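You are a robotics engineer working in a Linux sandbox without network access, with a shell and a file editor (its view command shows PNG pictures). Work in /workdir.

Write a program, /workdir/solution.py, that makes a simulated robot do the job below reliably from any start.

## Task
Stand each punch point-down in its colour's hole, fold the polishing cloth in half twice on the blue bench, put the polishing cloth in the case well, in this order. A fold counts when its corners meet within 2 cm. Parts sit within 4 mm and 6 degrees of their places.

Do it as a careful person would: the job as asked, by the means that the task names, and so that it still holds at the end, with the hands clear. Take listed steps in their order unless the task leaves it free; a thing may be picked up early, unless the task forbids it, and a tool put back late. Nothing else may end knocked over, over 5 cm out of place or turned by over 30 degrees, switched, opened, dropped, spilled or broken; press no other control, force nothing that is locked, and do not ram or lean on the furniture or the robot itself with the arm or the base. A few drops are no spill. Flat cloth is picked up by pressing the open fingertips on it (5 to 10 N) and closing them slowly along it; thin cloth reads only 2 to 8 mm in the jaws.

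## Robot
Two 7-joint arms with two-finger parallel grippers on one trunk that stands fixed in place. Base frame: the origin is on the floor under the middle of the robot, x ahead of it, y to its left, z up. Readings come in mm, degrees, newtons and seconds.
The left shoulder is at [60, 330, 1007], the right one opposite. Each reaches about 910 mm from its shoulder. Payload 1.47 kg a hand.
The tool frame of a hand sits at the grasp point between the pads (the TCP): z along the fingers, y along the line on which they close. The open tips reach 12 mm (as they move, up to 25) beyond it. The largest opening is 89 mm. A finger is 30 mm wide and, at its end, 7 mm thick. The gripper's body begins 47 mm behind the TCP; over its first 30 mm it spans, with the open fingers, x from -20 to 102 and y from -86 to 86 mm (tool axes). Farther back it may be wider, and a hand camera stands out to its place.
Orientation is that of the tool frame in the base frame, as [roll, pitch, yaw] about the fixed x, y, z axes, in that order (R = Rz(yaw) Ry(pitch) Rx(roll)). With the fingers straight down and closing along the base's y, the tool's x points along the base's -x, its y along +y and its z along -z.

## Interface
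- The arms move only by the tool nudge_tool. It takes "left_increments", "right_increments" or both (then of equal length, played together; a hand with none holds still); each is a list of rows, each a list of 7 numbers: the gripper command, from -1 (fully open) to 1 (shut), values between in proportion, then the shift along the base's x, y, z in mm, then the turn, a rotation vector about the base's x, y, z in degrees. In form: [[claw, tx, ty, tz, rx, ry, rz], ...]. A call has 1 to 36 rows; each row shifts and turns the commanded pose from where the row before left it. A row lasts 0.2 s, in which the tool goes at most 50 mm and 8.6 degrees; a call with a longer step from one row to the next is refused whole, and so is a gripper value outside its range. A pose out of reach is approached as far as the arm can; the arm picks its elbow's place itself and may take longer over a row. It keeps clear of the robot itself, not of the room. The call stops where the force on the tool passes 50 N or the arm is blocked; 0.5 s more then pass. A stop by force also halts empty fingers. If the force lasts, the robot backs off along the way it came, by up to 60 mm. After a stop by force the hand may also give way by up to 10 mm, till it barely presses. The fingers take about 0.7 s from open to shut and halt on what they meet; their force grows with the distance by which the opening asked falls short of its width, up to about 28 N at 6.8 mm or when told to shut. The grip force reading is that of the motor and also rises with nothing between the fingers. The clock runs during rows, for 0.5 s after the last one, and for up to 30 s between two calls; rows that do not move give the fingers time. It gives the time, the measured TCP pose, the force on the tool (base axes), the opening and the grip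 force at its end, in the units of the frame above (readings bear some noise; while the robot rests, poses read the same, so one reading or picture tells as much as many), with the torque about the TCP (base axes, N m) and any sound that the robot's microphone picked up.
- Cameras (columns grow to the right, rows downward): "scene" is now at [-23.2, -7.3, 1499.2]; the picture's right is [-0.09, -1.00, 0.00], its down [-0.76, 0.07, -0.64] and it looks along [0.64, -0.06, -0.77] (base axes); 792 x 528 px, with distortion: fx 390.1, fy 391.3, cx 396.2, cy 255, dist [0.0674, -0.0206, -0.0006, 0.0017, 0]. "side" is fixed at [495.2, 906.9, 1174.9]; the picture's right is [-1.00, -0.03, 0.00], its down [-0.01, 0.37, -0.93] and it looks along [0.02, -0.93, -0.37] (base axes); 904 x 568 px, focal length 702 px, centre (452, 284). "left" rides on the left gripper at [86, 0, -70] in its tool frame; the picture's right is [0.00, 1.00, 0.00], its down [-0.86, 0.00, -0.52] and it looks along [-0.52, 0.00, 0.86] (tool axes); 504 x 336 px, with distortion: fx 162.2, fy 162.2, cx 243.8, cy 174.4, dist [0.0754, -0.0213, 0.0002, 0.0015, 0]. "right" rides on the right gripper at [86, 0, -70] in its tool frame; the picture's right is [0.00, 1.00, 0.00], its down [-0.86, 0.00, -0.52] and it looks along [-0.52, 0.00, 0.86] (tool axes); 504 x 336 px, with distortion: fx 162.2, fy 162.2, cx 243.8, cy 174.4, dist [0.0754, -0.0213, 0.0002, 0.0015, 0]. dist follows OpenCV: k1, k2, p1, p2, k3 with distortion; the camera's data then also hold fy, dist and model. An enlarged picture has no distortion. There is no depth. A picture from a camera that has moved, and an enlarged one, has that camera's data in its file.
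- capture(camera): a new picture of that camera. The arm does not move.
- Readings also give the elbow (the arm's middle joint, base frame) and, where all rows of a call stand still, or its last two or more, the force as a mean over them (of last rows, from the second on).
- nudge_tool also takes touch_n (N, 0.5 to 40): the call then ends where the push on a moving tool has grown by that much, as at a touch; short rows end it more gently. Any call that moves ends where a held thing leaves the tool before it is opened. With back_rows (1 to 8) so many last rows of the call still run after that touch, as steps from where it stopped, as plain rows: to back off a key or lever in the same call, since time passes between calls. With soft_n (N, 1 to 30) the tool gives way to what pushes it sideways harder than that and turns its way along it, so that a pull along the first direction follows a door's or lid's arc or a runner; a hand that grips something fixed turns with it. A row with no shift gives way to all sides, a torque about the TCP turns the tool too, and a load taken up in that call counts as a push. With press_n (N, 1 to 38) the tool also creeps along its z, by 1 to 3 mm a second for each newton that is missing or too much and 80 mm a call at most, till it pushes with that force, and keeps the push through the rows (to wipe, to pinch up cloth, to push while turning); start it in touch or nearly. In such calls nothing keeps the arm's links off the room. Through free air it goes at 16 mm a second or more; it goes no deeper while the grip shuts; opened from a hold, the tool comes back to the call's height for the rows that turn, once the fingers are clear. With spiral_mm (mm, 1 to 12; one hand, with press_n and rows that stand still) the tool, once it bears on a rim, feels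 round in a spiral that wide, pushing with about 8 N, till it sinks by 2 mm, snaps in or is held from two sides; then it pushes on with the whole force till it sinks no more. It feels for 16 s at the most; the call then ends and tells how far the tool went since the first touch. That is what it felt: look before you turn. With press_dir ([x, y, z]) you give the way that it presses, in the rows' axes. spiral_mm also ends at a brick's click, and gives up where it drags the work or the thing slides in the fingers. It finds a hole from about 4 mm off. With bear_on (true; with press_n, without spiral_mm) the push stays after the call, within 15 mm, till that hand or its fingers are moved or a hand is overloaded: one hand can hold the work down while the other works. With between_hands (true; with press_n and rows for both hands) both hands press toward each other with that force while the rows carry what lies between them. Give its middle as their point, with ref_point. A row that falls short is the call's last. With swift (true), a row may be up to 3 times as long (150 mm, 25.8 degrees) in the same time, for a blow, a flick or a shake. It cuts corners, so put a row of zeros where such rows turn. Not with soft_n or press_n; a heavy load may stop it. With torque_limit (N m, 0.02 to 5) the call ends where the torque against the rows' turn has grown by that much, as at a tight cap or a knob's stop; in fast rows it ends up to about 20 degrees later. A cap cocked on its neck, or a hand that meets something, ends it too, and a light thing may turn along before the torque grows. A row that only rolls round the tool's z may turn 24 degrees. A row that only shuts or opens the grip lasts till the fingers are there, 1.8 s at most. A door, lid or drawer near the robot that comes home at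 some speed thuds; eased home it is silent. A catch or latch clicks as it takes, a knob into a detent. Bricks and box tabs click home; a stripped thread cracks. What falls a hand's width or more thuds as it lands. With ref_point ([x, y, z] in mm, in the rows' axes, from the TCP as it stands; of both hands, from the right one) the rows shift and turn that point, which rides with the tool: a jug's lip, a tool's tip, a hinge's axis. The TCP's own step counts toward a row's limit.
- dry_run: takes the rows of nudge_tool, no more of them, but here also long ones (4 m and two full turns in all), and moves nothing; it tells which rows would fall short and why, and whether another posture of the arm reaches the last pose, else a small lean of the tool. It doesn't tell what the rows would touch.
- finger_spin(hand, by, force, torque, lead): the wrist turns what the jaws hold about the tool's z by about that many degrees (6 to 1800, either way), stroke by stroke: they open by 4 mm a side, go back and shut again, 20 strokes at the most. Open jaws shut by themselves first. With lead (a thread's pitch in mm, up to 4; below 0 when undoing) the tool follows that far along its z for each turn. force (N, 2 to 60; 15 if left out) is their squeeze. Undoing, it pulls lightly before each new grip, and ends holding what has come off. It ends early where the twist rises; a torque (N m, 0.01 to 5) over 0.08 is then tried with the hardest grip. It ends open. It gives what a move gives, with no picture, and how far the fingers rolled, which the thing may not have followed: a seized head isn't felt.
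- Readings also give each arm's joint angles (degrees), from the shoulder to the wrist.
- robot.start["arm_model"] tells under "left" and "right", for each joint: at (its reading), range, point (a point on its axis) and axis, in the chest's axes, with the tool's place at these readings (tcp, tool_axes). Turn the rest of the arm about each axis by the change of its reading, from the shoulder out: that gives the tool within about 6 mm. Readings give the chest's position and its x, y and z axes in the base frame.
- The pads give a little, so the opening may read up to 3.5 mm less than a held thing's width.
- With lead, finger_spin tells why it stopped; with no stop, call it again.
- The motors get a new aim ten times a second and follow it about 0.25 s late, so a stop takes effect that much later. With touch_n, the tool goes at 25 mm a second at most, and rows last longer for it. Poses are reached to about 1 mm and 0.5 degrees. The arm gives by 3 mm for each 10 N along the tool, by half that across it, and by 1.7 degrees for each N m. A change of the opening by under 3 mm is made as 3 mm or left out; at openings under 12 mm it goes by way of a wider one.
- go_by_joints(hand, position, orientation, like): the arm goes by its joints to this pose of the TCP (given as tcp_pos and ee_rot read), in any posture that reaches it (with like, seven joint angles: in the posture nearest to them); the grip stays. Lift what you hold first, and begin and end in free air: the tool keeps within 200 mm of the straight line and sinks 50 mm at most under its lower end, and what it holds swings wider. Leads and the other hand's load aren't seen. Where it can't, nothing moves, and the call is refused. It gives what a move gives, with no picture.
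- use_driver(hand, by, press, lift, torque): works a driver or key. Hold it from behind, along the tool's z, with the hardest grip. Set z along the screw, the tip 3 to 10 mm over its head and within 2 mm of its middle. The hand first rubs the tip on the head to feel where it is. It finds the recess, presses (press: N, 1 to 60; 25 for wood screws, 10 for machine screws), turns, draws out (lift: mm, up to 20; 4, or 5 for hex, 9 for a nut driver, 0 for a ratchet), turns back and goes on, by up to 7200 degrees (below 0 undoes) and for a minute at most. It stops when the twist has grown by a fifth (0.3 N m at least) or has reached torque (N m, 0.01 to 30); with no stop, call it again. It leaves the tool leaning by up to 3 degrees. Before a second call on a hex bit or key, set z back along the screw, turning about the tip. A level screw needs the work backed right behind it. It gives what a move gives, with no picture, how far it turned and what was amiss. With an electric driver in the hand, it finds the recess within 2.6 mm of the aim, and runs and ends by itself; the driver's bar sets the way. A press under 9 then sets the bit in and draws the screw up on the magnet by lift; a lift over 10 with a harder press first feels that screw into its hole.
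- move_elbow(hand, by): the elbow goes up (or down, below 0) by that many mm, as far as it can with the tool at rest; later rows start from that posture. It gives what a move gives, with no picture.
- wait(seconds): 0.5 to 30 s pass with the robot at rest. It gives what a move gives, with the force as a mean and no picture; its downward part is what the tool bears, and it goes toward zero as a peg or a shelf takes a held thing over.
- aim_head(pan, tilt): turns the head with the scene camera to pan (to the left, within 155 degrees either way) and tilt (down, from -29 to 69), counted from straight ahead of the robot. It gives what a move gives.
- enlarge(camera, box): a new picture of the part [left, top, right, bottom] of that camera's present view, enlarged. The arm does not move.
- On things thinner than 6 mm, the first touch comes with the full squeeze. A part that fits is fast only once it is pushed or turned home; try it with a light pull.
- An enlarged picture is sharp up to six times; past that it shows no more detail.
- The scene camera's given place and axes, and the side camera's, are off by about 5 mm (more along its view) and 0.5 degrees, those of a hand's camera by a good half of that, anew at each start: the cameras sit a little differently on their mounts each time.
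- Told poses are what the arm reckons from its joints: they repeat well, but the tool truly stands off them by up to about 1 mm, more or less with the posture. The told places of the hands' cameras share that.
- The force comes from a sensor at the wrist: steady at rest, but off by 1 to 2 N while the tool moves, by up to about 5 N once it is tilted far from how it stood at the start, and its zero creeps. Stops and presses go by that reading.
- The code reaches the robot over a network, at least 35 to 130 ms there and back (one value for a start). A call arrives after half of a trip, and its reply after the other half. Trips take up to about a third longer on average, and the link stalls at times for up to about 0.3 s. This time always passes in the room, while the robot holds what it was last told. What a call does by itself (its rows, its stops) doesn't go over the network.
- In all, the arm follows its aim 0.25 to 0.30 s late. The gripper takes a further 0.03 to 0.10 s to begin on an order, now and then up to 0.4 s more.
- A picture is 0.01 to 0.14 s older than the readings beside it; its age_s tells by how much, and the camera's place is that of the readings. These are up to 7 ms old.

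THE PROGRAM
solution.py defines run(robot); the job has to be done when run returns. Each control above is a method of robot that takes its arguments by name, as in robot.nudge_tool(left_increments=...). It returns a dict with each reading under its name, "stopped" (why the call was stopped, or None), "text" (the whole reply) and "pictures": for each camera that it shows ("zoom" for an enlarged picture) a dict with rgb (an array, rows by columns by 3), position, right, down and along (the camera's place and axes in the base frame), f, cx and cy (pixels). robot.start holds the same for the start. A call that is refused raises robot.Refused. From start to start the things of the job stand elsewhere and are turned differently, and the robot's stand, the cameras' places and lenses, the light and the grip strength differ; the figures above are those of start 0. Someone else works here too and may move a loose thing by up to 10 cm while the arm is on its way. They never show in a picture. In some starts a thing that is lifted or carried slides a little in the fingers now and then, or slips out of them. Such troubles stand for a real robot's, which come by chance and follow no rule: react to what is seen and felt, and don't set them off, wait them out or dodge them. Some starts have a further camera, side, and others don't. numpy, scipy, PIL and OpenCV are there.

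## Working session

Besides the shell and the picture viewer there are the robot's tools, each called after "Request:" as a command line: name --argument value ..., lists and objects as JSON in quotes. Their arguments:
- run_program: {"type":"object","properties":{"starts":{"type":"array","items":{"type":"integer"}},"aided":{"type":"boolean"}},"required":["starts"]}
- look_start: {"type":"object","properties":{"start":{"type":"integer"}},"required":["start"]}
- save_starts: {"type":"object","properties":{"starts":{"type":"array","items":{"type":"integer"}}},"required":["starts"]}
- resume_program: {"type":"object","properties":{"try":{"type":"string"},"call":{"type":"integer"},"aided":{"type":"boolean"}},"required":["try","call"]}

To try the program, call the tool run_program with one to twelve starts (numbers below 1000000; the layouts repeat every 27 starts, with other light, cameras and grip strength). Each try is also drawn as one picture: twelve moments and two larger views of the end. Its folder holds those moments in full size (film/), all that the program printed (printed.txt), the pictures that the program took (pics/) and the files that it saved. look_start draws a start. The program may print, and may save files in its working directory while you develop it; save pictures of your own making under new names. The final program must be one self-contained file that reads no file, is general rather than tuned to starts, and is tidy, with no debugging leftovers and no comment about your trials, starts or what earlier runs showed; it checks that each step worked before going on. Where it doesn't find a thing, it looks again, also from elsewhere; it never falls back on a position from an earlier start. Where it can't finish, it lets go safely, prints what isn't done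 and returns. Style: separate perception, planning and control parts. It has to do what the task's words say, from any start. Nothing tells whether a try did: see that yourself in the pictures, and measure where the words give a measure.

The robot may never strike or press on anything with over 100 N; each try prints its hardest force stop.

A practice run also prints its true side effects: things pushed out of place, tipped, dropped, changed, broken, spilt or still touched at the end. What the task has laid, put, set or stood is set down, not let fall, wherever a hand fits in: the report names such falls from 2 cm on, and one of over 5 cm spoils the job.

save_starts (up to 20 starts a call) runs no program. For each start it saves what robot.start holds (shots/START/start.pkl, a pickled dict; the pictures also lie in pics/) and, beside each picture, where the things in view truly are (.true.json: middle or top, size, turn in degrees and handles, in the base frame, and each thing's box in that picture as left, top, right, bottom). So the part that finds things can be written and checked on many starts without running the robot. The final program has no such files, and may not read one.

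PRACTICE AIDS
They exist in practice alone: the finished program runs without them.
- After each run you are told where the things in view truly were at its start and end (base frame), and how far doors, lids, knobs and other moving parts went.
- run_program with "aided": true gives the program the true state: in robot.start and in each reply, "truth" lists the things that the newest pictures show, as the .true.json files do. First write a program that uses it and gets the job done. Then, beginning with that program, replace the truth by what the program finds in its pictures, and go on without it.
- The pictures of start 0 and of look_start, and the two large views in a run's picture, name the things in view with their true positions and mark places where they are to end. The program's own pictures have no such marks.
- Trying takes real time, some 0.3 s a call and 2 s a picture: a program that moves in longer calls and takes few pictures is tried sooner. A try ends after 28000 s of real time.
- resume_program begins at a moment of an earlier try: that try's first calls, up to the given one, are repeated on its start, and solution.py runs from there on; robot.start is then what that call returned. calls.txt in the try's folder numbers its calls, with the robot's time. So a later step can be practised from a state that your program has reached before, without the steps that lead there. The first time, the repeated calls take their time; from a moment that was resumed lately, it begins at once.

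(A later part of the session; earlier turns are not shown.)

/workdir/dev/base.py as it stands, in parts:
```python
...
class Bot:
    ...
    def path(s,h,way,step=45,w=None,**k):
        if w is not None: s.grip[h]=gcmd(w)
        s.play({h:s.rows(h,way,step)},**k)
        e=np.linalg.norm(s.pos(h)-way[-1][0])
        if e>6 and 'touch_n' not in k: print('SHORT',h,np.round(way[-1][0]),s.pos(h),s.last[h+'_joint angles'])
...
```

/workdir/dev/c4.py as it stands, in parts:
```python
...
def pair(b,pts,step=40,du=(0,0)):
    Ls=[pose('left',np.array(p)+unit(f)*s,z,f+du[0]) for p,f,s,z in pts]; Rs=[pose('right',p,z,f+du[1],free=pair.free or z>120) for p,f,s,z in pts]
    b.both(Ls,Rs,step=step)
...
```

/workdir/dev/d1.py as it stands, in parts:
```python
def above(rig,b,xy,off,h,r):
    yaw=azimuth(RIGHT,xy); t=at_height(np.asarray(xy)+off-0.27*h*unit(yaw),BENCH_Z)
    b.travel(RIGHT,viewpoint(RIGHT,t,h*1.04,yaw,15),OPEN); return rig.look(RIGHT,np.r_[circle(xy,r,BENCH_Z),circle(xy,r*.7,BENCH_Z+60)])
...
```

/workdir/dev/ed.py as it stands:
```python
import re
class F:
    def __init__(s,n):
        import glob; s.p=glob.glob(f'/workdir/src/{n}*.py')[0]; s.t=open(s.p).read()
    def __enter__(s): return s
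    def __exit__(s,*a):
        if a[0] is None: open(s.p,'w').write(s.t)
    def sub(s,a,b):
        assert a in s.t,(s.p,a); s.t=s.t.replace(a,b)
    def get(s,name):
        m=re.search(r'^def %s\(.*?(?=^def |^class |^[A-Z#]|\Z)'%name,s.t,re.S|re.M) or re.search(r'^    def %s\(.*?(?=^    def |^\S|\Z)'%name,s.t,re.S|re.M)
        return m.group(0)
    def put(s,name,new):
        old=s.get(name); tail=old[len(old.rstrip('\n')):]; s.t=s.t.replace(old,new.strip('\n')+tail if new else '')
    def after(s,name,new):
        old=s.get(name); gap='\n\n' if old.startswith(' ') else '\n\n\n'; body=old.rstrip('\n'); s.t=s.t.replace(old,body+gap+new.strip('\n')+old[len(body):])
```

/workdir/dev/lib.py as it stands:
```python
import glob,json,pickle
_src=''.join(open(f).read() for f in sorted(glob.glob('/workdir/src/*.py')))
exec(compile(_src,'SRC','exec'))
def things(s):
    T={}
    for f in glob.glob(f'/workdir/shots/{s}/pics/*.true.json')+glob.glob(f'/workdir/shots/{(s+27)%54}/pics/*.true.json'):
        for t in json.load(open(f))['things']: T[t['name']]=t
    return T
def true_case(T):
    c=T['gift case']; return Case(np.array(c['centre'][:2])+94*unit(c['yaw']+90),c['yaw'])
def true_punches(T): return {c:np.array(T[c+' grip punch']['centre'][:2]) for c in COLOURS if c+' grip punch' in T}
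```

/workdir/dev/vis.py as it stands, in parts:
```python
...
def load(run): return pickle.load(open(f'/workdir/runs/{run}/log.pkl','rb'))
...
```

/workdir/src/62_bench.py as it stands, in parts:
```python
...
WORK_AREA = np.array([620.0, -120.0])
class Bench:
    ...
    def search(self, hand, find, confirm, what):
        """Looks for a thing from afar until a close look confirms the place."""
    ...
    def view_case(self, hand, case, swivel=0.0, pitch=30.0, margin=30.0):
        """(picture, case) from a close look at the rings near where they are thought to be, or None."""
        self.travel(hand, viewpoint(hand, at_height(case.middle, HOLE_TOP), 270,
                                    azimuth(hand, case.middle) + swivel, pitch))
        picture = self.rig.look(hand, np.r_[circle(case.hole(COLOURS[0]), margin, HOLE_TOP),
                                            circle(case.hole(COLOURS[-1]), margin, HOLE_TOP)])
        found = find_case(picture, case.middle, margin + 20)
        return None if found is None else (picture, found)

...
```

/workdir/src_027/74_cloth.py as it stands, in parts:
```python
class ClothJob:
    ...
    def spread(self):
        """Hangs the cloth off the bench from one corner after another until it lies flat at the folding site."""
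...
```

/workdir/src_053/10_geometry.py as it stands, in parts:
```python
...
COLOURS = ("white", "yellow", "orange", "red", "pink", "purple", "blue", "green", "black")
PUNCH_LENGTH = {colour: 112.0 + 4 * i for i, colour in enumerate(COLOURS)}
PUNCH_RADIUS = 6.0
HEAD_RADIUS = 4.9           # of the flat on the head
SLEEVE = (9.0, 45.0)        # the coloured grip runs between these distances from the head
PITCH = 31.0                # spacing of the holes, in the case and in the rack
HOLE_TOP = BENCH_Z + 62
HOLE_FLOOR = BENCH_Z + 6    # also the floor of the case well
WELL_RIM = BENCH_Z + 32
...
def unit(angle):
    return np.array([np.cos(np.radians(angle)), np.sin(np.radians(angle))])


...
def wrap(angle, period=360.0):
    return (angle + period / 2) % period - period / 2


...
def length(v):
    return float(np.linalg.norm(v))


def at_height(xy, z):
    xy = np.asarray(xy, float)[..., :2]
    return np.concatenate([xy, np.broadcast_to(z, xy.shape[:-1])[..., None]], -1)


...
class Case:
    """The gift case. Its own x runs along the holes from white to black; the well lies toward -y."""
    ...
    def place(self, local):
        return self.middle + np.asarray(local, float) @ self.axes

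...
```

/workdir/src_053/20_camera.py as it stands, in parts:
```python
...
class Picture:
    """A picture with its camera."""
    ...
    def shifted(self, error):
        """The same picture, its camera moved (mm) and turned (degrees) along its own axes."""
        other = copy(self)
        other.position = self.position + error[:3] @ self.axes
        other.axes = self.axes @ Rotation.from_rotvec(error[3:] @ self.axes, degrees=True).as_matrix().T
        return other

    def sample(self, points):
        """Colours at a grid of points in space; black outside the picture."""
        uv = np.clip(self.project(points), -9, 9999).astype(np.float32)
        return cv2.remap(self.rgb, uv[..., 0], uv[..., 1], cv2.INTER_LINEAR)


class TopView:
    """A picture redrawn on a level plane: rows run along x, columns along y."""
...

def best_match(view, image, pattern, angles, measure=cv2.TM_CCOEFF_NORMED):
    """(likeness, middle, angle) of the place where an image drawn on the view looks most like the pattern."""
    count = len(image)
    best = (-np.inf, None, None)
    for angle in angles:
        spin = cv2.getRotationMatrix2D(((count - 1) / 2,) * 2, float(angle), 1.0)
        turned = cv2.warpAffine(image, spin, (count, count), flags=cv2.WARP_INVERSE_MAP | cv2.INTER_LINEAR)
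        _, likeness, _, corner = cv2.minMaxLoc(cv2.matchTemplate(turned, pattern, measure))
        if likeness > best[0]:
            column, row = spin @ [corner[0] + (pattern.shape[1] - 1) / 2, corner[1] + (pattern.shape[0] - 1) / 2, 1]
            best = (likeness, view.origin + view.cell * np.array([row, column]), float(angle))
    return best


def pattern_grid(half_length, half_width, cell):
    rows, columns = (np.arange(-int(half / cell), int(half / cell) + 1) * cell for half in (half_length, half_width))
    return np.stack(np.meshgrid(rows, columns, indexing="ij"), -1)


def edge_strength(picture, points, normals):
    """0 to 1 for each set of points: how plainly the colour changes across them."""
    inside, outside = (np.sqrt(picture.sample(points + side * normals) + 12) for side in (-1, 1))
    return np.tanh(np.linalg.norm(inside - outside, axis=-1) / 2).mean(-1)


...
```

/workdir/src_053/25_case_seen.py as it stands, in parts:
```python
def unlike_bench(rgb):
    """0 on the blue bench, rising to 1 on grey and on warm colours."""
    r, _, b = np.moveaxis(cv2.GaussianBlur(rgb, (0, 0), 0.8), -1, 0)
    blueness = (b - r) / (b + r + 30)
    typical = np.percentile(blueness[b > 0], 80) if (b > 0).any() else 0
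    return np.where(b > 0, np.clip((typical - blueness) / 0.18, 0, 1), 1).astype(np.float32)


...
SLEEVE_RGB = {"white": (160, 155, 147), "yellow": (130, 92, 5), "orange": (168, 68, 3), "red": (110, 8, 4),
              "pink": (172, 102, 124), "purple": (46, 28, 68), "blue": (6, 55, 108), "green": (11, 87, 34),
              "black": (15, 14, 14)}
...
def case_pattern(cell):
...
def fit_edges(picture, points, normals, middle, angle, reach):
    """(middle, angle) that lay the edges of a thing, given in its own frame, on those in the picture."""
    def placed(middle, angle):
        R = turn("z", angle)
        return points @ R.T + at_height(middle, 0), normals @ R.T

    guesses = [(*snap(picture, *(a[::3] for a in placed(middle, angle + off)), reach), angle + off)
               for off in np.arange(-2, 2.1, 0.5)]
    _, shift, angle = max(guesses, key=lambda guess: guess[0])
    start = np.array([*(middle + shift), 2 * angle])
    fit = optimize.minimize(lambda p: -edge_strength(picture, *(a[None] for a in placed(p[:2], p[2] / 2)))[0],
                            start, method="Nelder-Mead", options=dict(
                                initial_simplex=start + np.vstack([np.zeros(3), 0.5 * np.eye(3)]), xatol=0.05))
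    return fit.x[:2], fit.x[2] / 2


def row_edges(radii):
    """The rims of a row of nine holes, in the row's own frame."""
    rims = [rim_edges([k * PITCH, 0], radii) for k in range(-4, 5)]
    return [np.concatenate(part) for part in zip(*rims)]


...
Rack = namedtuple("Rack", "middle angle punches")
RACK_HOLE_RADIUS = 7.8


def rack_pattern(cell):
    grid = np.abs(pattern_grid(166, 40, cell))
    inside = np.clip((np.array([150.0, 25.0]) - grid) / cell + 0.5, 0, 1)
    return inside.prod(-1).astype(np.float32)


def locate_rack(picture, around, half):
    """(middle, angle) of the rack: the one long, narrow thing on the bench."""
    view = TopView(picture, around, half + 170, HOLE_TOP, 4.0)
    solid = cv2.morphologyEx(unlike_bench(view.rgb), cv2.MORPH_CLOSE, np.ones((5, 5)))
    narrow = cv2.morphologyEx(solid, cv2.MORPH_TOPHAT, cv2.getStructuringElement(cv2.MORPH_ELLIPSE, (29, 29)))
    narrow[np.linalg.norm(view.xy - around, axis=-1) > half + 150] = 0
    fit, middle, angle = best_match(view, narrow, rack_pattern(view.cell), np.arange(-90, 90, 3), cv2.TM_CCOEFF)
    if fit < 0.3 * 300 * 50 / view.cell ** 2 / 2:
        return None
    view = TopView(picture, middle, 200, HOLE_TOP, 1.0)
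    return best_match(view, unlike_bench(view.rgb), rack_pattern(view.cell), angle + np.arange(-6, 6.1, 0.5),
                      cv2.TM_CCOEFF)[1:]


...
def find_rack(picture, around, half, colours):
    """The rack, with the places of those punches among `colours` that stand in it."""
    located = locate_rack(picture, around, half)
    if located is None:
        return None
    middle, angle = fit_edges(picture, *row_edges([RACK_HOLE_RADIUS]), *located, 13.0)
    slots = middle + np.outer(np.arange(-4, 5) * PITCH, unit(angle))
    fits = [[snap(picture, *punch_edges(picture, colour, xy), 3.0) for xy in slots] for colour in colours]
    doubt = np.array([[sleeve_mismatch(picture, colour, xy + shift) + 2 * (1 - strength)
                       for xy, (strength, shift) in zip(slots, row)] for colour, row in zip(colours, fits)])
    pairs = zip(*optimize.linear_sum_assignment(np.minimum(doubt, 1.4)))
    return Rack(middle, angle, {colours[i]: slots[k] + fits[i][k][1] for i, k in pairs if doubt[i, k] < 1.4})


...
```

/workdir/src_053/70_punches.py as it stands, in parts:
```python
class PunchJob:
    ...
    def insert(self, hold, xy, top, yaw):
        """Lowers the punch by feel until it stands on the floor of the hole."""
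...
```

View /workdir/v/a.png

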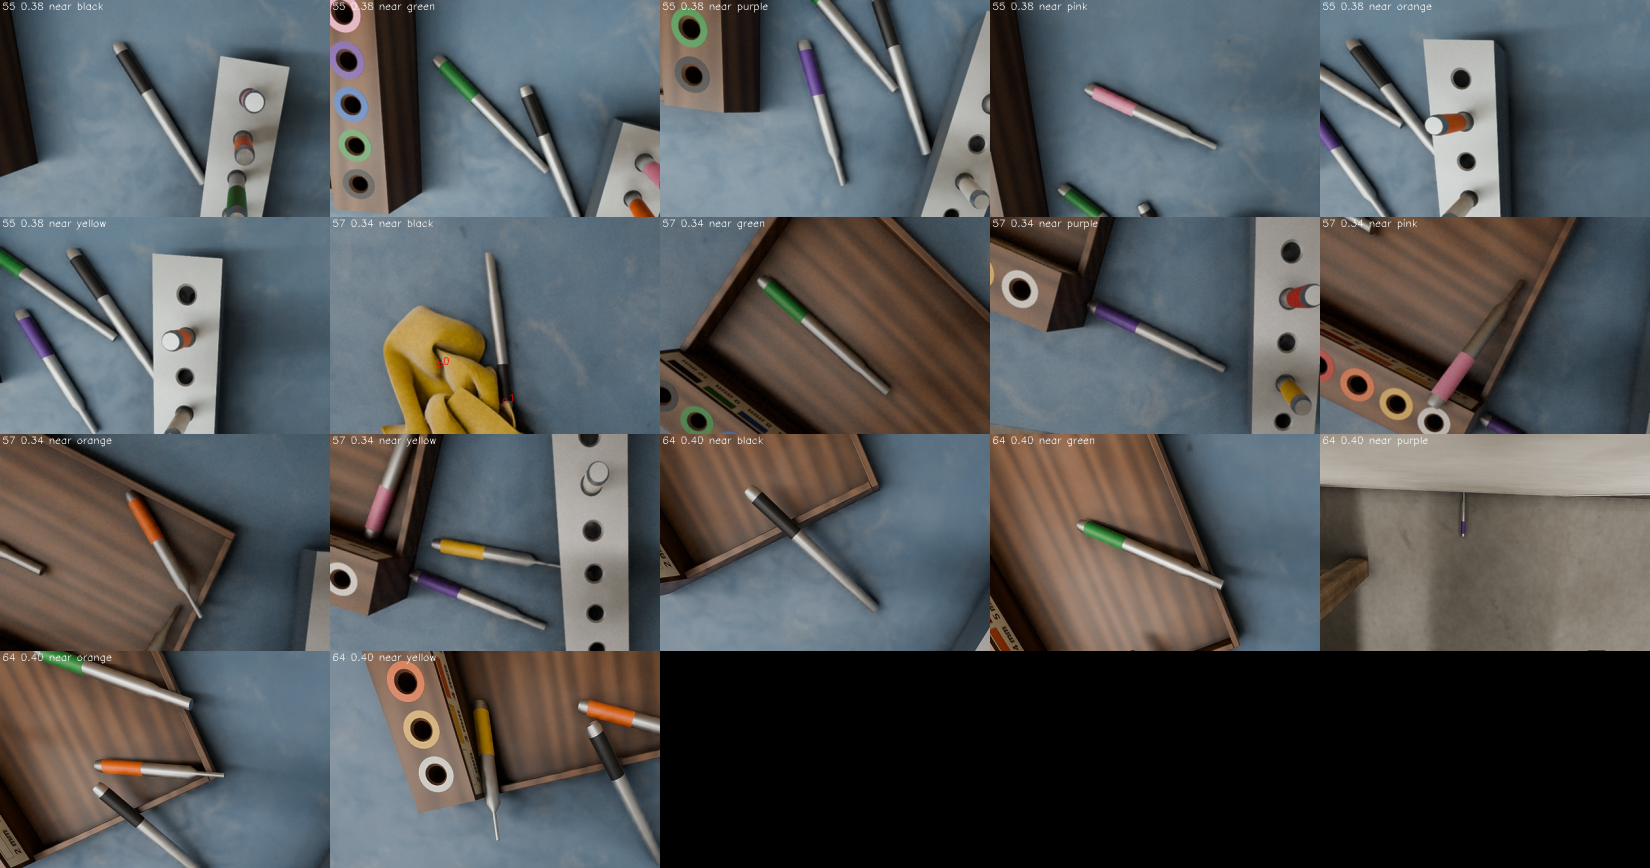

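View /workdir/v/b.png

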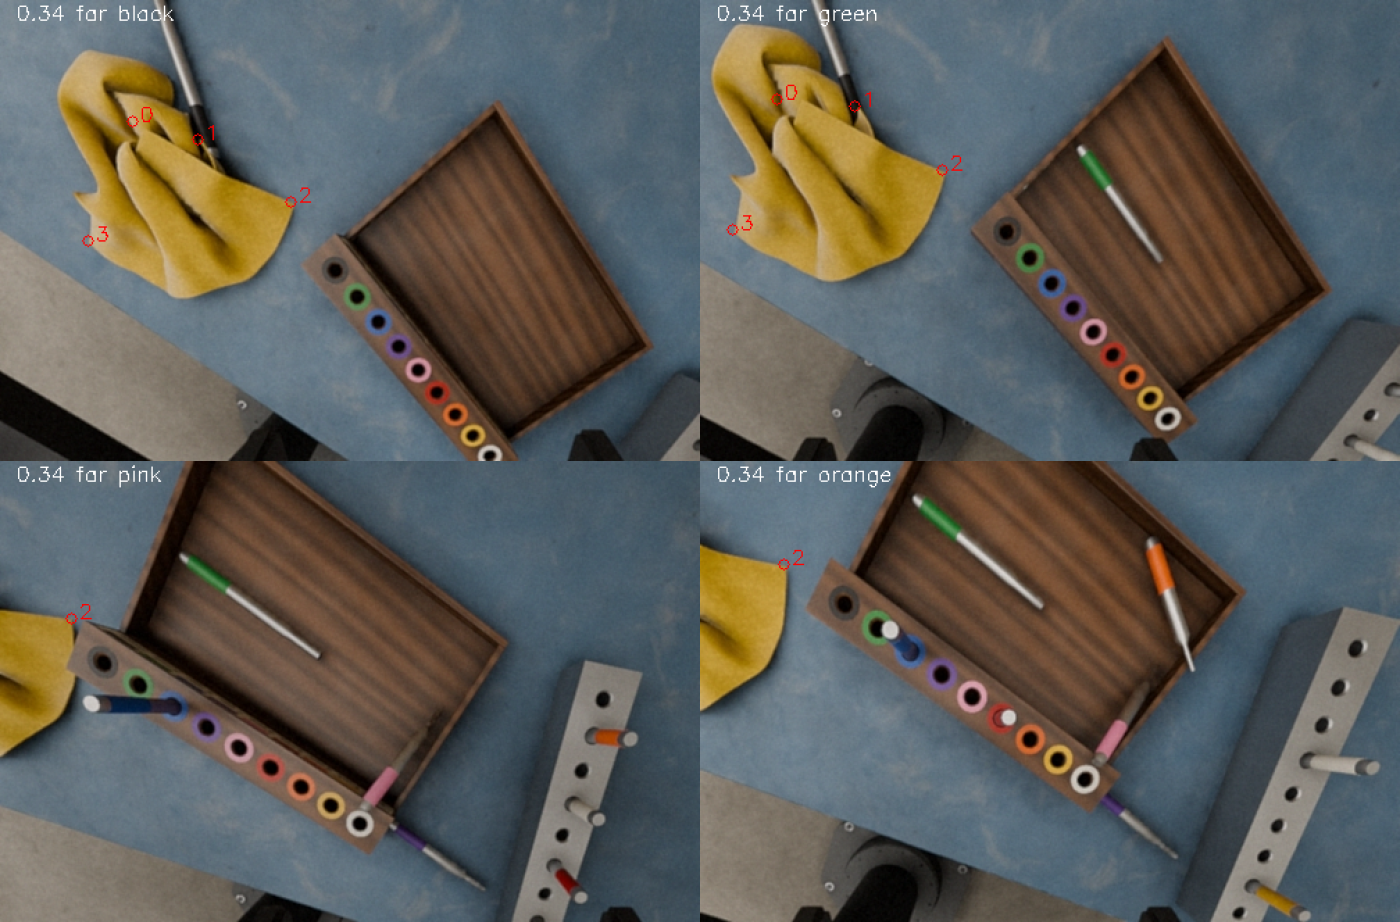

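```bash
cd /workdir; cat > src/27_fallen_seen.py <<'EOF'


Fallen = namedtuple("Fallen", "head axis")      # the axis points from the head to the point


def fallen_from(fit):
    """Punches from rows of: the middle of the sleeve, the bearing of the axis and its rise."""
    heading, rise = np.radians(fit[..., 3]), np.radians(fit[..., 4])
    axis = np.stack([np.cos(heading) * np.cos(rise), np.sin(heading) * np.cos(rise), np.sin(rise)], -1)
    return Fallen(fit[..., :3] - np.mean(SLEEVE) * axis, axis)


def unlike_sleeve(rgb, colour):
    """How far colours are from that sleeve's, mainly by their make-up and a little by their brightness."""
    seen, sleeve = rgb + 6, np.array(SLEEVE_RGB[colour]) * 1.3 + 14
    bright = seen.max(-1, keepdims=True)
    return (np.linalg.norm(seen / bright - sleeve / sleeve.max(), axis=-1)
            + 0.25 * np.abs(np.log(bright[..., 0] / sleeve.max())))


def punch_outline(colour):
    """Rows of (along, across) and the outward (along, across) for the edges of a punch seen from its side."""
    end, pin = PUNCH_LENGTH[colour], PIN_RADIUS[colour]
    stations = [(s, PUNCH_RADIUS) for s in np.linspace(6, end - 40, 10)] + [(end - 16, pin), (end - 5, pin)]
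    edges = [(s, side * radius, 0, side) for s, radius in stations for side in (-1, 1)]
    return np.array(edges + [(s, across, 1, 0) for s in (0, *SLEEVE) for across in (-3, 0, 3)] + [(end, 0, 1, 0)])


def fallen_likeness(picture, colour, fits, blur):
    """0 to 1 for each row of fits: how well the picture bears out that punch lying so."""
    head, axis = fallen_from(fits)
    across = np.cross(axis, head - picture.position)
    axes = np.stack([axis, across / np.linalg.norm(across, axis=-1, keepdims=True)], 1)
    edges = punch_outline(colour)
    sleeve = np.array(list(product(np.linspace(SLEEVE[0] + 4, SLEEVE[1] - 4, 4), (-3, 3))))
    off_colour = unlike_sleeve(picture.sample(head[:, None] + sleeve @ axes), colour).mean(-1)
    return (edge_strength(picture, head[:, None] + edges[:, :2] @ axes, blur * edges[:, 2:] @ axes)
            - np.maximum(off_colour - 0.2, 0))


def refine_fallen(pictures, colour, fit, spread, blur):
    """(likeness, fit): the best of ever narrower draws round the fit, with the sleeve kept near its ray."""
    draw, ray = np.random.default_rng(0), fit[:3] - pictures[0].position
    steps = np.diag(np.array(spread, float))
    steps[2, :3] = spread[2] * ray / ray[2]
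    fits = fit + draw.normal(size=(6000, 5)) @ steps
    for shrink in 0.65 ** np.arange(2, 11):
        likeness = np.mean([fallen_likeness(picture, colour, fits, 0.8 + blur * shrink) for picture in pictures], 0)
        best = fits[np.argsort(-likeness)[:20]]
        fits = np.repeat(best, 50, 0) + shrink * draw.normal(size=(1000, 5)) @ steps
    return float(likeness.max()), best[0]


def spot_fallen(picture, colour, around, half):
    """(likeness, fit) of what looks most like that punch lying flat, in a picture from above."""
    view = TopView(picture, around, half, HOLE_FLOOR + PUNCH_RADIUS, cell=3.0)
    unlike = cv2.blur(unlike_sleeve(view.rgb, colour), (2, 2)).ravel()
    spots = at_height(view.xy.reshape(-1, 2)[np.argsort(unlike)[:1500]], HOLE_FLOOR + PUNCH_RADIUS)
    fits = np.array([np.c_[spots, np.tile([heading, 0], (len(spots), 1))] for heading in range(0, 360, 6)])
    likeness = np.array([fallen_likeness(picture, colour, part, 2.5) for part in fits])
    return refine_fallen([picture], colour, fits.reshape(-1, 5)[np.argmax(likeness)], [3, 3, 8, 3, 8], 3)


def find_fallen(pictures, colour, fit):
    """The punch as it lies or leans, from close pictures of the place where it was spotted; or None."""
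    tries = [refine_fallen(pictures, colour, fit + [0, 0, 0, flip, 0], [4, 4, 22, 8, 15], 6) for flip in (0, 180)]
    likeness, fit = max(tries, key=lambda pair: pair[0])
    note("fallen", "%.2f" % likeness, fit)
    return fallen_from(fit) if likeness > 0.5 else None
EOF
sed -i 's/^PUNCH_RADIUS = 6.0/&\nPIN_RADIUS = {colour: 1.0 + 0.5 * i for i, colour in enumerate(COLOURS)}/' src/10_geometry.py
cat > /tmp/f1.py <<'EOF'
exec(open('/workdir/dev/lib.py').read())
import re,time,sys
def note(*a):
    global LAST; LAST=a
for r in sys.argv[1:]:
    L=pickle.load(open(f'/workdir/runs/{r}/log.pkl','rb'))
    err=np.array(eval(re.search(r'mount right (\[.*\])',open(f'/workdir/runs/{r}/printed.txt').read()).group(1)))
    for c in COLOURS:
        far=[e for e in L if e['tag']=='far '+c]; near=[e for e in L if e['tag']=='near '+c]
        if not far: continue
        T={t['name']:t for e in far+near for t in e['truth']}; t=T.get(c+' grip punch')
        if t['centre'][2]<700: continue
        def mid(p): return p.position[:2]+p.axes[2,:2]*(752-p.position[2])/p.axes[2,2]
        out=[]; t0=time.time(); best=None
        for e in far:
            p=Picture(e['pic']).shifted(err); l,fit=spot_fallen(p,c,mid(p),300); out.append('%.2f@%.0f'%(l,length(fit[:2]-t['centre'][:2])))
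            if best is None or l>best[0]: best=(l,fit,p)
        t1=time.time()
        ps=[Picture(e['pic']).shifted(err) for e in near]
        f=find_fallen([best[2]]+ps,c,best[1]); f=fallen_from(LAST[2])
        neg=[]
        for o in COLOURS:
            to=T.get(o+' grip punch')
            if to is None or to['tilt']<5:
                p=Picture(far[0]['pic']).shifted(err); neg.append('%s %.2f'%(o[:3],spot_fallen(p,o,mid(p),300)[0])) if c in('black','yellow','green','white') else 0
        print(r[9:],c,out,LAST[1],(f.head+f.axis*PUNCH_LENGTH[c]/2-t['centre']).round(1),'tilt %.1f'%(90+LAST[2][4]),t['tilt'],'%.1fs'%((t1-t0)/2),*neg)
EOF
python /tmp/f1.py 055_start55 055_start57 055_start64
```

```text
55 yellow ['0.88@31', '0.85@33'] 0.40 [1.4 1.5 0.4] tilt 91.3 94 0.8s whi 0.68 ora 0.60 red 0.65 blu 0.61
55 orange ['0.40@286', '0.41@285'] -1.02 [178.3 229.6  -6.2] tilt 104.5 2 0.7s
55 pink ['0.80@38', '0.78@40'] 0.81 [0.2 0.2 1.4] tilt 89.7 90 0.7s
55 purple ['0.64@38', '0.69@40'] 0.71 [ 0.5  0.9 -1.8] tilt 86.2 90 0.7s
55 green ['0.67@44', '0.72@44'] 0.78 [-0.1  0.6  2.5] tilt 89.9 90 0.7s whi 0.63 yel 0.30 ora 0.26 red 0.36 pin 0.42 pur 0.22 blu 0.27
55 black ['0.82@46', '0.79@46'] 0.81 [ 1.2  0.7 -2.4] tilt 87.2 90 0.8s whi 0.71 yel 0.34 ora 0.35 red 0.36 pin 0.40 pur 0.27 blu 0.51 gre 0.47
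57 yellow ['0.77@31', '0.69@38'] 0.80 [0.4 0.1 2.1] tilt 87.7 90 0.7s whi 0.77 red 0.70 blu 0.21
57 orange ['0.88@36', '0.92@34'] 0.83 [ 0.5  0.5 -1.8] tilt 94.2 100 0.7s
57 pink ['0.49@34', '0.69@29'] 0.68 [ 2.7 -0.5 -1.5] tilt 62.5 60 0.7s
57 purple ['0.63@38', '0.49@21'] 0.66 [ 0.5 -0.3  1.4] tilt 91.0 90 0.7s
57 green ['0.63@47', '0.68@43'] 0.67 [ 1.2  1.  -2.7] tilt 85.3 90 0.7s whi 0.59 yel 0.53 ora 0.39 red 0.44 pin 0.46 pur 0.32 blu -0.06
57 black ['0.71@50', '0.77@32'] 0.59 [ 0.4 -0.5  2.1] tilt 80.5 90 0.7s whi 0.61 yel 0.60 ora 0.37 red 0.42 pin 0.48 pur 0.35 blu -0.02 gre -0.05
64 yellow ['0.89@31', '0.82@109'] 0.72 [1.  1.1 1.4] tilt 107.5 109 0.8s whi 0.67 red 0.67 pin 0.52 blu 0.33
64 orange ['0.79@43', '0.88@34'] 0.89 [0.3 1.6 4.4] tilt 99.2 101 0.7s
64 green ['0.67@46', '0.77@45'] 0.76 [0.4 1.9 2.2] tilt 98.3 100 0.8s whi 0.74 yel 0.55 ora 0.64 red 0.56 pin 0.51 pur 0.29 blu 0.58
64 black ['0.76@43', '0.72@33'] 0.68 [-0.3 -1.4  1.7] tilt 74.0 74 0.7s whi 0.59 yel 0.67 ora 0.63 red 0.67 pin 0.55 pur 0.34 blu 0.55 gre 0.55
```

```bash
cd /workdir; python - <<'EOF'
import sys; sys.path.insert(0,'/workdir/dev')
from ed import F
with F('27') as f:
    f.sub("- np.maximum(off_colour - 0.2, 0))","- 2 * np.maximum(off_colour - 0.18, 0))")
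    f.sub("0.8 + blur * shrink","0.3 + blur * shrink")
    f.sub("np.arange(2, 11)","np.arange(1, 13)"); f.sub("0.65 **","0.7 **")
    f.sub("[4, 4, 22, 8, 15], 6)","[4, 4, 22, 8, 15], 4)")
EOF
python /tmp/f1.py 055_start55 055_start57 055_start64
```

```text
55 yellow ['0.62@31', '0.55@33'] -0.05 [ 1.5  1.4 -0.4] tilt 91.4 94 0.9s whi 0.59 ora 0.05 red 0.42 blu 0.44
55 orange ['-0.02@282', '0.10@271'] -2.35 [104.7 211.   61.8] tilt 36.2 2 0.7s
55 pink ['0.51@38', '0.52@39'] 0.56 [0.1 0.  1.3] tilt 91.2 90 0.7s
55 purple ['0.38@37', '0.41@40'] 0.47 [-0.4  1.  -2.1] tilt 90.2 90 0.7s
55 green ['0.23@43', '0.32@44'] 0.45 [0.2 0.8 1.6] tilt 87.5 90 0.7s whi 0.46 yel -0.11 ora -0.17 red -0.31 pin 0.07 pur -0.23 blu -0.15
55 black ['0.54@46', '0.53@47'] 0.56 [ 0.5  0.5 -3.1] tilt 89.3 90 0.7s whi 0.45 yel 0.04 ora -0.09 red -0.22 pin 0.05 pur -0.18 blu 0.30 gre 0.37
57 yellow ['0.45@32', '0.42@41'] 0.55 [ 0.2  0.7 -0.4] tilt 87.3 90 0.7s whi 0.49 red 0.37 blu -0.43
57 orange ['0.59@34', '0.66@33'] 0.57 [ 0.4  0.7 -2.5] tilt 95.4 100 0.7s
57 pink ['0.27@34', '0.43@29'] 0.51 [ 1.7 -0.2 -1.2] tilt 60.3 60 0.7s
57 purple ['0.35@38', '0.24@22'] 0.43 [0.7 0.3 0.8] tilt 92.8 90 0.7s
57 green ['0.22@47', '0.32@44'] 0.37 [0.2 0.6 0.8] tilt 89.8 90 0.7s whi 0.36 yel 0.32 ora -0.08 red -0.09 pin 0.13 pur -0.15 blu -0.76
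57 black ['0.49@61', '0.50@33'] 0.29 [-27.6 -40.7  48.3] tilt 159.5 90 0.7s whi 0.37 yel 0.38 ora -0.06 red -0.07 pin 0.09 pur -0.01 blu -0.79 gre -0.80
64 yellow ['0.67@34', '0.50@33'] 0.50 [ 0.9  1.4 -0.7] tilt 107.3 109 0.7s whi 0.46 red 0.44 pin 0.18 blu -0.11
64 orange ['0.51@33', '0.60@34'] 0.70 [0.1 1.4 3.3] tilt 100.0 101 0.6s
64 green ['0.28@45', '0.44@45'] 0.48 [ 0.4  1.6 -0.7] tilt 94.1 100 0.7s whi 0.54 yel 0.10 ora 0.44 red 0.19 pin 0.30 pur -0.07 blu 0.41
64 black ['0.49@43', '0.55@38'] 0.48 [-1.6 -1.2  0.1] tilt 74.2 74 0.7s whi 0.40 yel 0.46 ora 0.42 red 0.56 pin 0.30 pur -0.05 blu 0.38 gre 0.37
```

```bash
cd /workdir; python - <<'EOF'
import sys; sys.path.insert(0,'/workdir/dev')
from ed import F
with F('27') as f:
    f.sub("- 2 * np.maximum(off_colour - 0.18, 0))","- np.maximum(off_colour - 0.2, 0))")
    f.sub("0.3 + blur * shrink","0.8 + blur * shrink")
    f.sub("np.arange(1, 13)","np.arange(1, 11)")
EOF
cat > /tmp/f2.py <<'EOF'
exec(open('/workdir/dev/lib.py').read())
import re,time,sys
def note(*a):
    global LAST; LAST=a
for r in sys.argv[1:]:
    L=pickle.load(open(f'/workdir/runs/{r}/log.pkl','rb'))
    err=np.array(eval(re.search(r'mount right (\[.*\])',open(f'/workdir/runs/{r}/printed.txt').read()).group(1)))
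    for c in COLOURS:
        far=[e for e in L if e['tag']=='far '+c]; near=[e for e in L if e['tag']=='near '+c]
        if not far: continue
        T={t['name']:t for e in far+near for t in e['truth']}; t=T.get(c+' grip punch')
        if t['centre'][2]<700 or t['tilt']<5: continue
        ps=[Picture(e['pic']).shifted(err) for e in near+far]
        l,fit=spot_fallen(ps[0],c,t['centre'],80); find_fallen(ps[:2],c,fit); f=fallen_from(LAST[2])
        pts=f.head+np.linspace(14,40,8)[:,None]*f.axis
        print(r[9:],c,LAST[1],'%.1f'%(90+LAST[2][4]),t['tilt'],SLEEVE_RGB[c],[np.median(p.sample(pts[None])[0],0).astype(int).tolist() for p in ps],[round(float(unlike_sleeve(p.sample(pts[None]),c).mean()),2) for p in ps])
EOF
python /tmp/f2.py 055_start55 055_start57 055_start64
```

```text
55 yellow 0.11 80.5 94 (130, 92, 5) [[188, 190, 186], [195, 159, 75], [175, 171, 163], [62, 73, 79]] [1.0, 0.52, 0.87, 1.12]
55 pink 0.85 88.2 90 (172, 102, 124) [[204, 152, 164], [176, 128, 139], [202, 141, 156], [213, 156, 171]] [0.18, 0.2, 0.14, 0.16]
55 purple 0.74 86.4 90 (46, 28, 68) [[110, 83, 152], [92, 64, 136], [89, 66, 125], [91, 66, 131]] [0.18, 0.11, 0.11, 0.11]
55 green 0.83 89.6 90 (11, 87, 34) [[74, 140, 77], [92, 149, 94], [58, 112, 62], [74, 134, 78]] [0.37, 0.5, 0.35, 0.41]
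55 black 0.82 86.7 90 (15, 14, 14) [[58, 56, 54], [66, 65, 62], [60, 59, 56], [81, 80, 78]] [0.19, 0.22, 0.19, 0.27]
57 yellow 0.86 87.2 90 (130, 92, 5) [[196, 153, 66], [200, 154, 50], [173, 128, 19], [197, 150, 34]] [0.28, 0.2, 0.05, 0.11]
57 orange 0.83 93.9 100 (168, 68, 3) [[191, 92, 35], [209, 110, 56], [210, 99, 27], [214, 105, 36]] [0.18, 0.25, 0.11, 0.14]
57 pink 0.68 63.3 60 (172, 102, 124) [[168, 103, 116], [175, 106, 120], [169, 102, 116], [181, 106, 121]] [0.11, 0.11, 0.11, 0.11]
57 purple 0.71 88.3 90 (46, 28, 68) [[78, 56, 107], [71, 47, 101], [50, 32, 72], [61, 41, 83]] [0.09, 0.04, 0.08, 0.19]
57 green 0.72 82.2 90 (11, 87, 34) [[78, 126, 76], [86, 137, 84], [81, 141, 82], [74, 133, 77]] [0.45, 0.49, 0.44, 0.4]
57 black 0.63 87.5 90 (15, 14, 14) [[21, 18, 15], [14, 14, 13], [22, 21, 17], [16, 15, 12]] [0.26, 0.19, 0.19, 0.26]
64 yellow 0.67 106.2 109 (130, 92, 5) [[148, 104, 0], [148, 105, 24], [137, 96, 2], [111, 75, 1]] [0.11, 0.13, 0.11, 0.16]
64 orange 0.92 99.9 101 (168, 68, 3) [[225, 136, 96], [217, 112, 55], [235, 136, 85], [208, 111, 57]] [0.41, 0.24, 0.34, 0.28]
64 green 0.78 95.1 100 (11, 87, 34) [[105, 165, 104], [83, 142, 83], [102, 166, 103], [74, 131, 76]] [0.54, 0.45, 0.51, 0.41]
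64 black 0.67 74.3 74 (15, 14, 14) [[73, 70, 67], [54, 53, 51], [55, 53, 50], [47, 45, 43]] [0.24, 0.18, 0.2, 0.16]
```

```bash
cd /workdir; python - <<'EOF'
import sys; sys.path.insert(0,'/workdir/dev')
from ed import F
with F('27') as f:
    f.put('unlike_sleeve','''
def unlike_sleeve(rgb, colour):
    """How far colours are from that sleeve's, in any light and under some glare."""
    sleeve = np.array(SLEEVE_RGB[colour], float)
    grey, own = rgb.min(-1), sleeve - sleeve.min()
    chroma = rgb - grey[..., None]
    gain = np.clip(chroma @ own / (own @ own), 0.7, 1.6)
    off_grey = grey - np.clip(grey, 0.6 * sleeve.min() - 5, 1.3 * sleeve.min() + 75)
    return (np.linalg.norm(chroma - gain[..., None] * own, axis=-1) + np.abs(off_grey)) / 50
''')
    f.sub("off_colour - 0.2, 0","off_colour - 0.35, 0")
with F('25') as f:
    f.sub('''    """(middle, angle) that lay the edges''','''    """(strength, middle, angle) that lay the edges''')
    f.sub("    return fit.x[:2], fit.x[2] / 2\n","    return -fit.fun, fit.x[:2], fit.x[2] / 2\n")
    f.put('find_case','''
def is_wood(rgb):
    r, g, b = np.moveaxis(rgb, -1, 0)
    return (r > 1.22 * b + 2) & (r > 1.14 * g) & (b > 0.42 * g)


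def spot_case(picture, around, half):
    """The case, roughly, from afar: a wooden oblong with the rings along one of its sides."""
    view = TopView(picture, around, half + 170, WELL_RIM, cell=5.0)
    size = np.array([Case.HALF_LENGTH, (Case.BAR_HALF_WIDTH - Case.WELL_FRONT) / 2])
    pattern = oblong_pattern(size, 35, view.cell)
    wood = is_wood(cv2.blur(view.rgb, (2, 2))).astype(np.float32)
    fit, centre, angle = best_match(view, wood, pattern, np.arange(0, 180, 3), cv2.TM_CCOEFF)
    if fit < 0.4 * pattern.size * pattern.var():
        return None
    sides = [Case(centre + (size[1] - Case.BAR_HALF_WIDTH) * unit(own + 90), own) for own in (angle, angle + 180)]
    return max((match_rings(picture, side, 30, 6) for side in sides), key=lambda match: match[0])[1]


def match_rings(picture, guess, reach, swing):
    """(likeness, case) for the row of rings, within that reach and angle of the guess."""
    view = TopView(picture, guess.middle, Case.HALF_LENGTH + reach, HOLE_TOP, cell=3.0)
    likeness, *place = best_match(view, view.rgb, case_pattern(view.cell), guess.angle + np.arange(-swing, swing + 1, 2),
                                  within=reach)
    return likeness, Case(*place)


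def find_case(picture, guess, reach):
    """The case, exactly, from a close look at its rings; None unless it lies near the guess."""
    likeness, rough = match_rings(picture, guess, reach, 2 * int(reach / 8))
    strength, *place = fit_edges(picture, *row_edges(Case.RING), rough.middle, rough.angle, 6.0)
    case = Case(*place)
    margins = case.place(pattern_grid(140, 17, 17)[:, ::2])
    wood = is_wood(picture.sample(at_height(margins, HOLE_TOP))).mean()
    note("case?", "%.2f %.2f %.2f" % (likeness, strength, wood))
    return case if likeness > 0.2 and strength > 0.4 and wood > 0.5 else None
''')
    f.put('rack_pattern','')
    f.sub("narrow, rack_pattern(view.cell)","narrow, oblong_pattern(RACK_HALF, 16, view.cell)")
    f.sub('''    return best_match(view, unlike_bench(view.rgb), rack_pattern(view.cell), angle + np.arange(-6, 6.1, 0.5),
                      cv2.TM_CCOEFF)[1:]''','''    return best_match(view, unlike_bench(view.rgb), oblong_pattern(RACK_HALF, 16, view.cell),
                      angle + np.arange(-6, 6.1, 0.5), cv2.TM_CCOEFF)[1:]''')
    f.sub("RACK_HOLE_RADIUS = 7.8\n","RACK_HALF = np.array([150.0, 25.0])\nRACK_HOLE_RADIUS = 7.8\n")
    f.sub('''    middle, angle = fit_edges(picture, *row_edges([RACK_HOLE_RADIUS]), *located, 13.0)
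    slots = middle + np.outer(np.arange(-4, 5) * PITCH, unit(angle))
''','''    strength, middle, angle = fit_edges(picture, *row_edges([RACK_HOLE_RADIUS]), *located, 13.0)
    note("rack?", "%.2f" % strength)
    if strength < 0.4:
        return None
    slots = row_holes(middle, angle)
''')
with F('10') as f:
    f.t=f.t.rstrip('\n')+'''


def row_holes(middle, angle):
    return middle + np.outer(np.arange(-4, 5) * PITCH, unit(angle))


'''
with F('20') as f:
    f.put('best_match','''
def best_match(view, image, pattern, angles, measure=cv2.TM_CCOEFF_NORMED, within=np.inf):
    """(likeness, middle, angle) of the place where an image drawn on the view looks most like the pattern,
    no farther from the view's middle than `within`."""
    count = len(image)
    offsets = np.indices(count + 1 - np.array(pattern.shape[:2])) - (count - np.array(pattern.shape[:2]))[:, None, None] / 2
    allowed = np.uint8(view.cell * np.hypot(*offsets) <= within)
    best = (-np.inf, None, None)
    for angle in angles:
        spin = cv2.getRotationMatrix2D(((count - 1) / 2,) * 2, float(angle), 1.0)
        turned = cv2.warpAffine(image, spin, (count, count), flags=cv2.WARP_INVERSE_MAP | cv2.INTER_LINEAR)
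        _, likeness, _, corner = cv2.minMaxLoc(cv2.matchTemplate(turned, pattern, measure), allowed)
        if likeness > best[0]:
            column, row = spin @ [corner[0] + (pattern.shape[1] - 1) / 2, corner[1] + (pattern.shape[0] - 1) / 2, 1]
            best = (likeness, view.origin + view.cell * np.array([row, column]), float(angle))
    return best
''')
    f.after('pattern_grid','''
def oblong_pattern(half_size, margin, cell):
    grid = np.abs(pattern_grid(*(half_size + margin), cell))
    return np.clip((half_size - grid) / cell + 0.5, 0, 1).prod(-1).astype(np.float32)
''')
    f.t=f.t.rstrip('\n')+'\n'
with F('30') as f:
    if not f.t.startswith('\n'): f.t='\n\n'+f.t
EOF
python /tmp/f1.py 055_start55 055_start57 055_start64
cat > /tmp/c1.py <<'EOF'
exec(open('/workdir/dev/lib.py').read())
import re,time,sys
def note(*a):
    global LAST; LAST=a
rng=np.random.default_rng(0)
for r in sys.argv[1:]:
    L=pickle.load(open(f'/workdir/runs/{r}/log.pkl','rb')); T={}; out=[]
    for e in L:
        T.update({t['name']:t for t in e['truth'] or []})
        if 'gift case' not in T: continue
        tc=true_case(T); p=Picture(e['pic'])
        if e['tag']=='overviews' and e['n']<270:
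            c=spot_case(p,WORK_AREA,380); out.append('#%d %s '%(e['n'],e['cam'][0])+('None' if c is None else '%.0f/%.0f'%(length(c.middle-tc.middle),wrap(c.angle-tc.angle))))
        elif e['tag'] in('view_case','missing_punches') and p.dist is None:
            c=find_case(p,Case(tc.middle+rng.normal(size=2)*30,tc.angle+rng.normal()*8),110); out.append('#%d V %s '%(e['n'],LAST[1])+('None' if c is None else '%.0f/%.1f'%(length(c.middle-tc.middle),wrap(c.angle-tc.angle))))
        elif e['tag']=='view_rack' and p.dist is None:
            P=np.array(list(true_punches(T).values())); k=find_rack(p,np.array(e['state']['right_tcp_pos'][:2]),130,COLOURS); out.append('R %s %s'%(LAST[1],k and len(k.punches)))
    print(r,' | '.join(out))
EOF
python /tmp/c1.py 054_start54 054_start60 054_start62 055_start55 055_start57 055_start64 023_start11 023_start47 023_start5
```

```text
55 yellow ['0.89@31', '0.87@33'] -0.36 [ 5.2 10.3  9.2] tilt 53.2 94 0.8s whi 0.71 ora 0.50 red 0.66 blu 0.61
55 orange ['0.29@308', '0.40@296'] -1.24 [180.  235.1 -45.7] tilt 165.1 2 0.7s
55 pink ['0.81@38', '0.79@39'] 0.81 [0.2 0.1 1.5] tilt 89.9 90 0.7s
55 purple ['0.66@38', '0.71@40'] 0.72 [ 0.3  1.1 -0.9] tilt 87.3 90 0.7s
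55 green ['0.80@44', '0.80@43'] 0.82 [0.4 0.3 0.9] tilt 88.8 90 0.7s whi 0.72 yel 0.51 ora 0.35 red 0.51 pin 0.45 pur 0.50 blu 0.44
55 black ['0.83@46', '0.80@46'] 0.82 [ 1.2  0.7 -2.3] tilt 87.1 90 0.7s whi 0.72 yel 0.24 ora 0.42 red 0.44 pin 0.40 pur 0.64 blu 0.47 gre 0.57
57 yellow ['0.78@31', '0.70@37'] 0.80 [0.3 0.1 2. ] tilt 87.4 90 0.7s whi 0.79 red 0.79 blu 0.29
57 orange ['0.89@35', '0.92@34'] 0.86 [ 0.6  0.8 -1.2] tilt 99.4 100 0.7s
57 pink ['0.49@32', '0.71@29'] 0.68 [ 2.6 -0.6 -1.3] tilt 62.5 60 0.7s
57 purple ['0.65@38', '0.53@44'] 0.67 [ 0.4 -0.4  0.9] tilt 91.2 90 0.7s
57 green ['0.72@47', '0.73@43'] 0.72 [ 1.4  0.8 -2. ] tilt 84.4 90 0.7s whi 0.58 yel 0.59 ora 0.45 red 0.50 pin 0.51 pur 0.53 blu 0.07
57 black ['0.72@50', '0.80@37'] 0.70 [-0.4 -1.   2.2] tilt 76.7 90 0.7s whi 0.44 yel 0.67 ora 0.51 red 0.54 pin 0.51 pur 0.64 blu 0.09 gre 0.19
64 yellow ['0.90@35', '0.74@33'] 0.72 [1.1 1.  1.3] tilt 107.4 109 0.6s whi 0.80 red 0.69 pin 0.56 blu 0.50
64 orange ['0.83@47', '0.89@34'] 0.90 [0.3 1.6 3.9] tilt 98.7 101 0.6s
64 green ['0.78@53', '0.86@45'] 0.82 [0.6 1.7 2.9] tilt 97.7 100 0.7s whi 0.65 yel 0.63 ora 0.66 red 0.72 pin 0.60 pur 0.48 blu 0.60
64 black ['0.83@42', '0.73@34'] 0.72 [ 0.3 -1.8  3.3] tilt 73.3 74 0.7s whi 0.62 yel 0.69 ora 0.65 red 0.73 pin 0.61 pur 0.47 blu 0.57 gre 0.55
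054_start54 #5 s 9/0 | #8 V 0.86 0.78 1.00 6/-0.7 | #10 V 0.79 0.90 0.91 5/-0.7 | #12 V 0.85 0.83 1.00 6/-0.6 | #14 V 0.82 0.91 1.00 4/-0.7 | #19 V 0.56 0.67 1.00 3/-0.3 | #21 V 0.70 0.61 1.00 2/-0.4 | #23 V 0.57 0.68 1.00 3/-0.3 | #25 V 0.71 0.71 1.00 4/-0.2 | #28 s 9/0 | R 0.56 9 | R 0.46 8 | R 0.46 8 | R 0.47 8 | R 0.48 8 | R 0.45 8
054_start60 #5 s 9/-1 | #8 V 0.83 0.77 1.00 2/-0.2 | #10 V 0.76 0.87 0.97 2/-0.1 | #12 V 0.82 0.77 1.00 2/-0.1 | #14 V 0.77 0.78 1.00 2/-0.0 | #19 V 0.77 0.83 1.00 2/-0.2 | #21 V 0.75 0.78 1.00 2/-0.2 | #23 V 0.78 0.85 1.00 2/-0.2 | #25 V 0.75 0.85 1.00 1/-0.2 | #28 s 9/-1 | R 0.73 9 | #140 V 0.28 0.46 0.62 5/2.5 | #143 s 9/-1 | #145 V 0.25 0.28 0.44 None | #147 r 2/0 | #149 V 0.27 0.68 1.00 2/-0.2 | #151 r 5/1 | #153 V 0.28 0.68 1.00 2/-0.1 | #155 r 2/1 | #157 V 0.30 0.68 1.00 2/-0.2
054_start62 #5 s 8/1 | #8 V 0.81 0.82 0.88 1/0.1 | #10 V 0.82 0.83 1.00 2/0.0 | #12 V 0.81 0.87 0.85 2/0.1 | #14 V 0.67 0.84 0.97 3/0.0 | #19 V 0.71 0.75 0.88 3/0.3 | #21 V 0.75 0.68 0.62 3/0.2 | #23 V 0.71 0.74 0.88 3/0.2 | #25 V 0.82 0.75 1.00 3/0.2 | #28 s 8/1 | R 0.65 9 | #88 V 0.57 0.70 0.85 4/0.2 | #145 V 0.23 0.13 0.62 None | #148 s 8/1 | #150 V 0.22 0.14 0.68 None | #152 r 2/0 | #154 V 0.23 0.15 0.24 None | #156 V 0.20 0.04 0.00 None | #158 V 0.25 0.33 0.50 None | #160 V 0.27 0.18 0.12 None | #168 s 8/1
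055_start55 #5 s 8/0 | #8 V 0.79 0.86 1.00 3/0.4 | #10 V 0.76 0.87 0.79 2/0.4 | #12 V 0.83 0.88 1.00 3/0.4 | #14 V 0.77 0.87 1.00 3/0.3 | #17 s 8/0 | R 0.70 9
055_start57 #5 s 4/1 | #8 V 0.81 0.80 0.97 5/0.3 | #10 V 0.77 0.69 1.00 6/0.3 | #12 V 0.79 0.81 1.00 5/0.3 | #14 V 0.82 0.77 1.00 6/0.3 | #17 s 4/1 | R 0.61 9
055_start64 #5 s 15/0 | #8 V 0.83 0.87 1.00 2/0.4 | #10 V 0.81 0.88 1.00 1/0.5 | #12 V 0.84 0.88 1.00 2/0.4 | #14 V 0.80 0.92 1.00 3/0.6 | #17 s 15/0 | R 0.75 9
023_start11 #3 s 16/1 | #6 V 0.69 0.80 1.00 2/0.2 | #8 V 0.76 0.87 0.94 7/-0.0 | #10 V 0.64 0.80 1.00 2/0.2 | #12 V 0.82 0.88 1.00 2/0.3 | #14 s 16/1 | R 0.73 9
023_start47 #3 s 9/1 | #6 V 0.83 0.73 1.00 2/-0.1 | #8 V 0.69 0.65 1.00 1/-0.0 | #10 V 0.76 0.72 1.00 2/-0.1 | #12 V 0.83 0.78 1.00 3/0.0 | #14 s 9/1 | R 0.62 9
023_start5 #3 s 17/7 | #6 V 0.78 0.73 1.00 5/0.2 | #8 V 0.79 0.72 1.00 6/0.1 | #10 V 0.76 0.71 0.97 5/0.3 | #12 V 0.81 0.85 1.00 3/0.1 | #14 s 17/7 | R 0.70 9 | R 0.64 8 | R 0.67 8 | R 0.63 8 | R 0.63 8 | R 0.64 8
```

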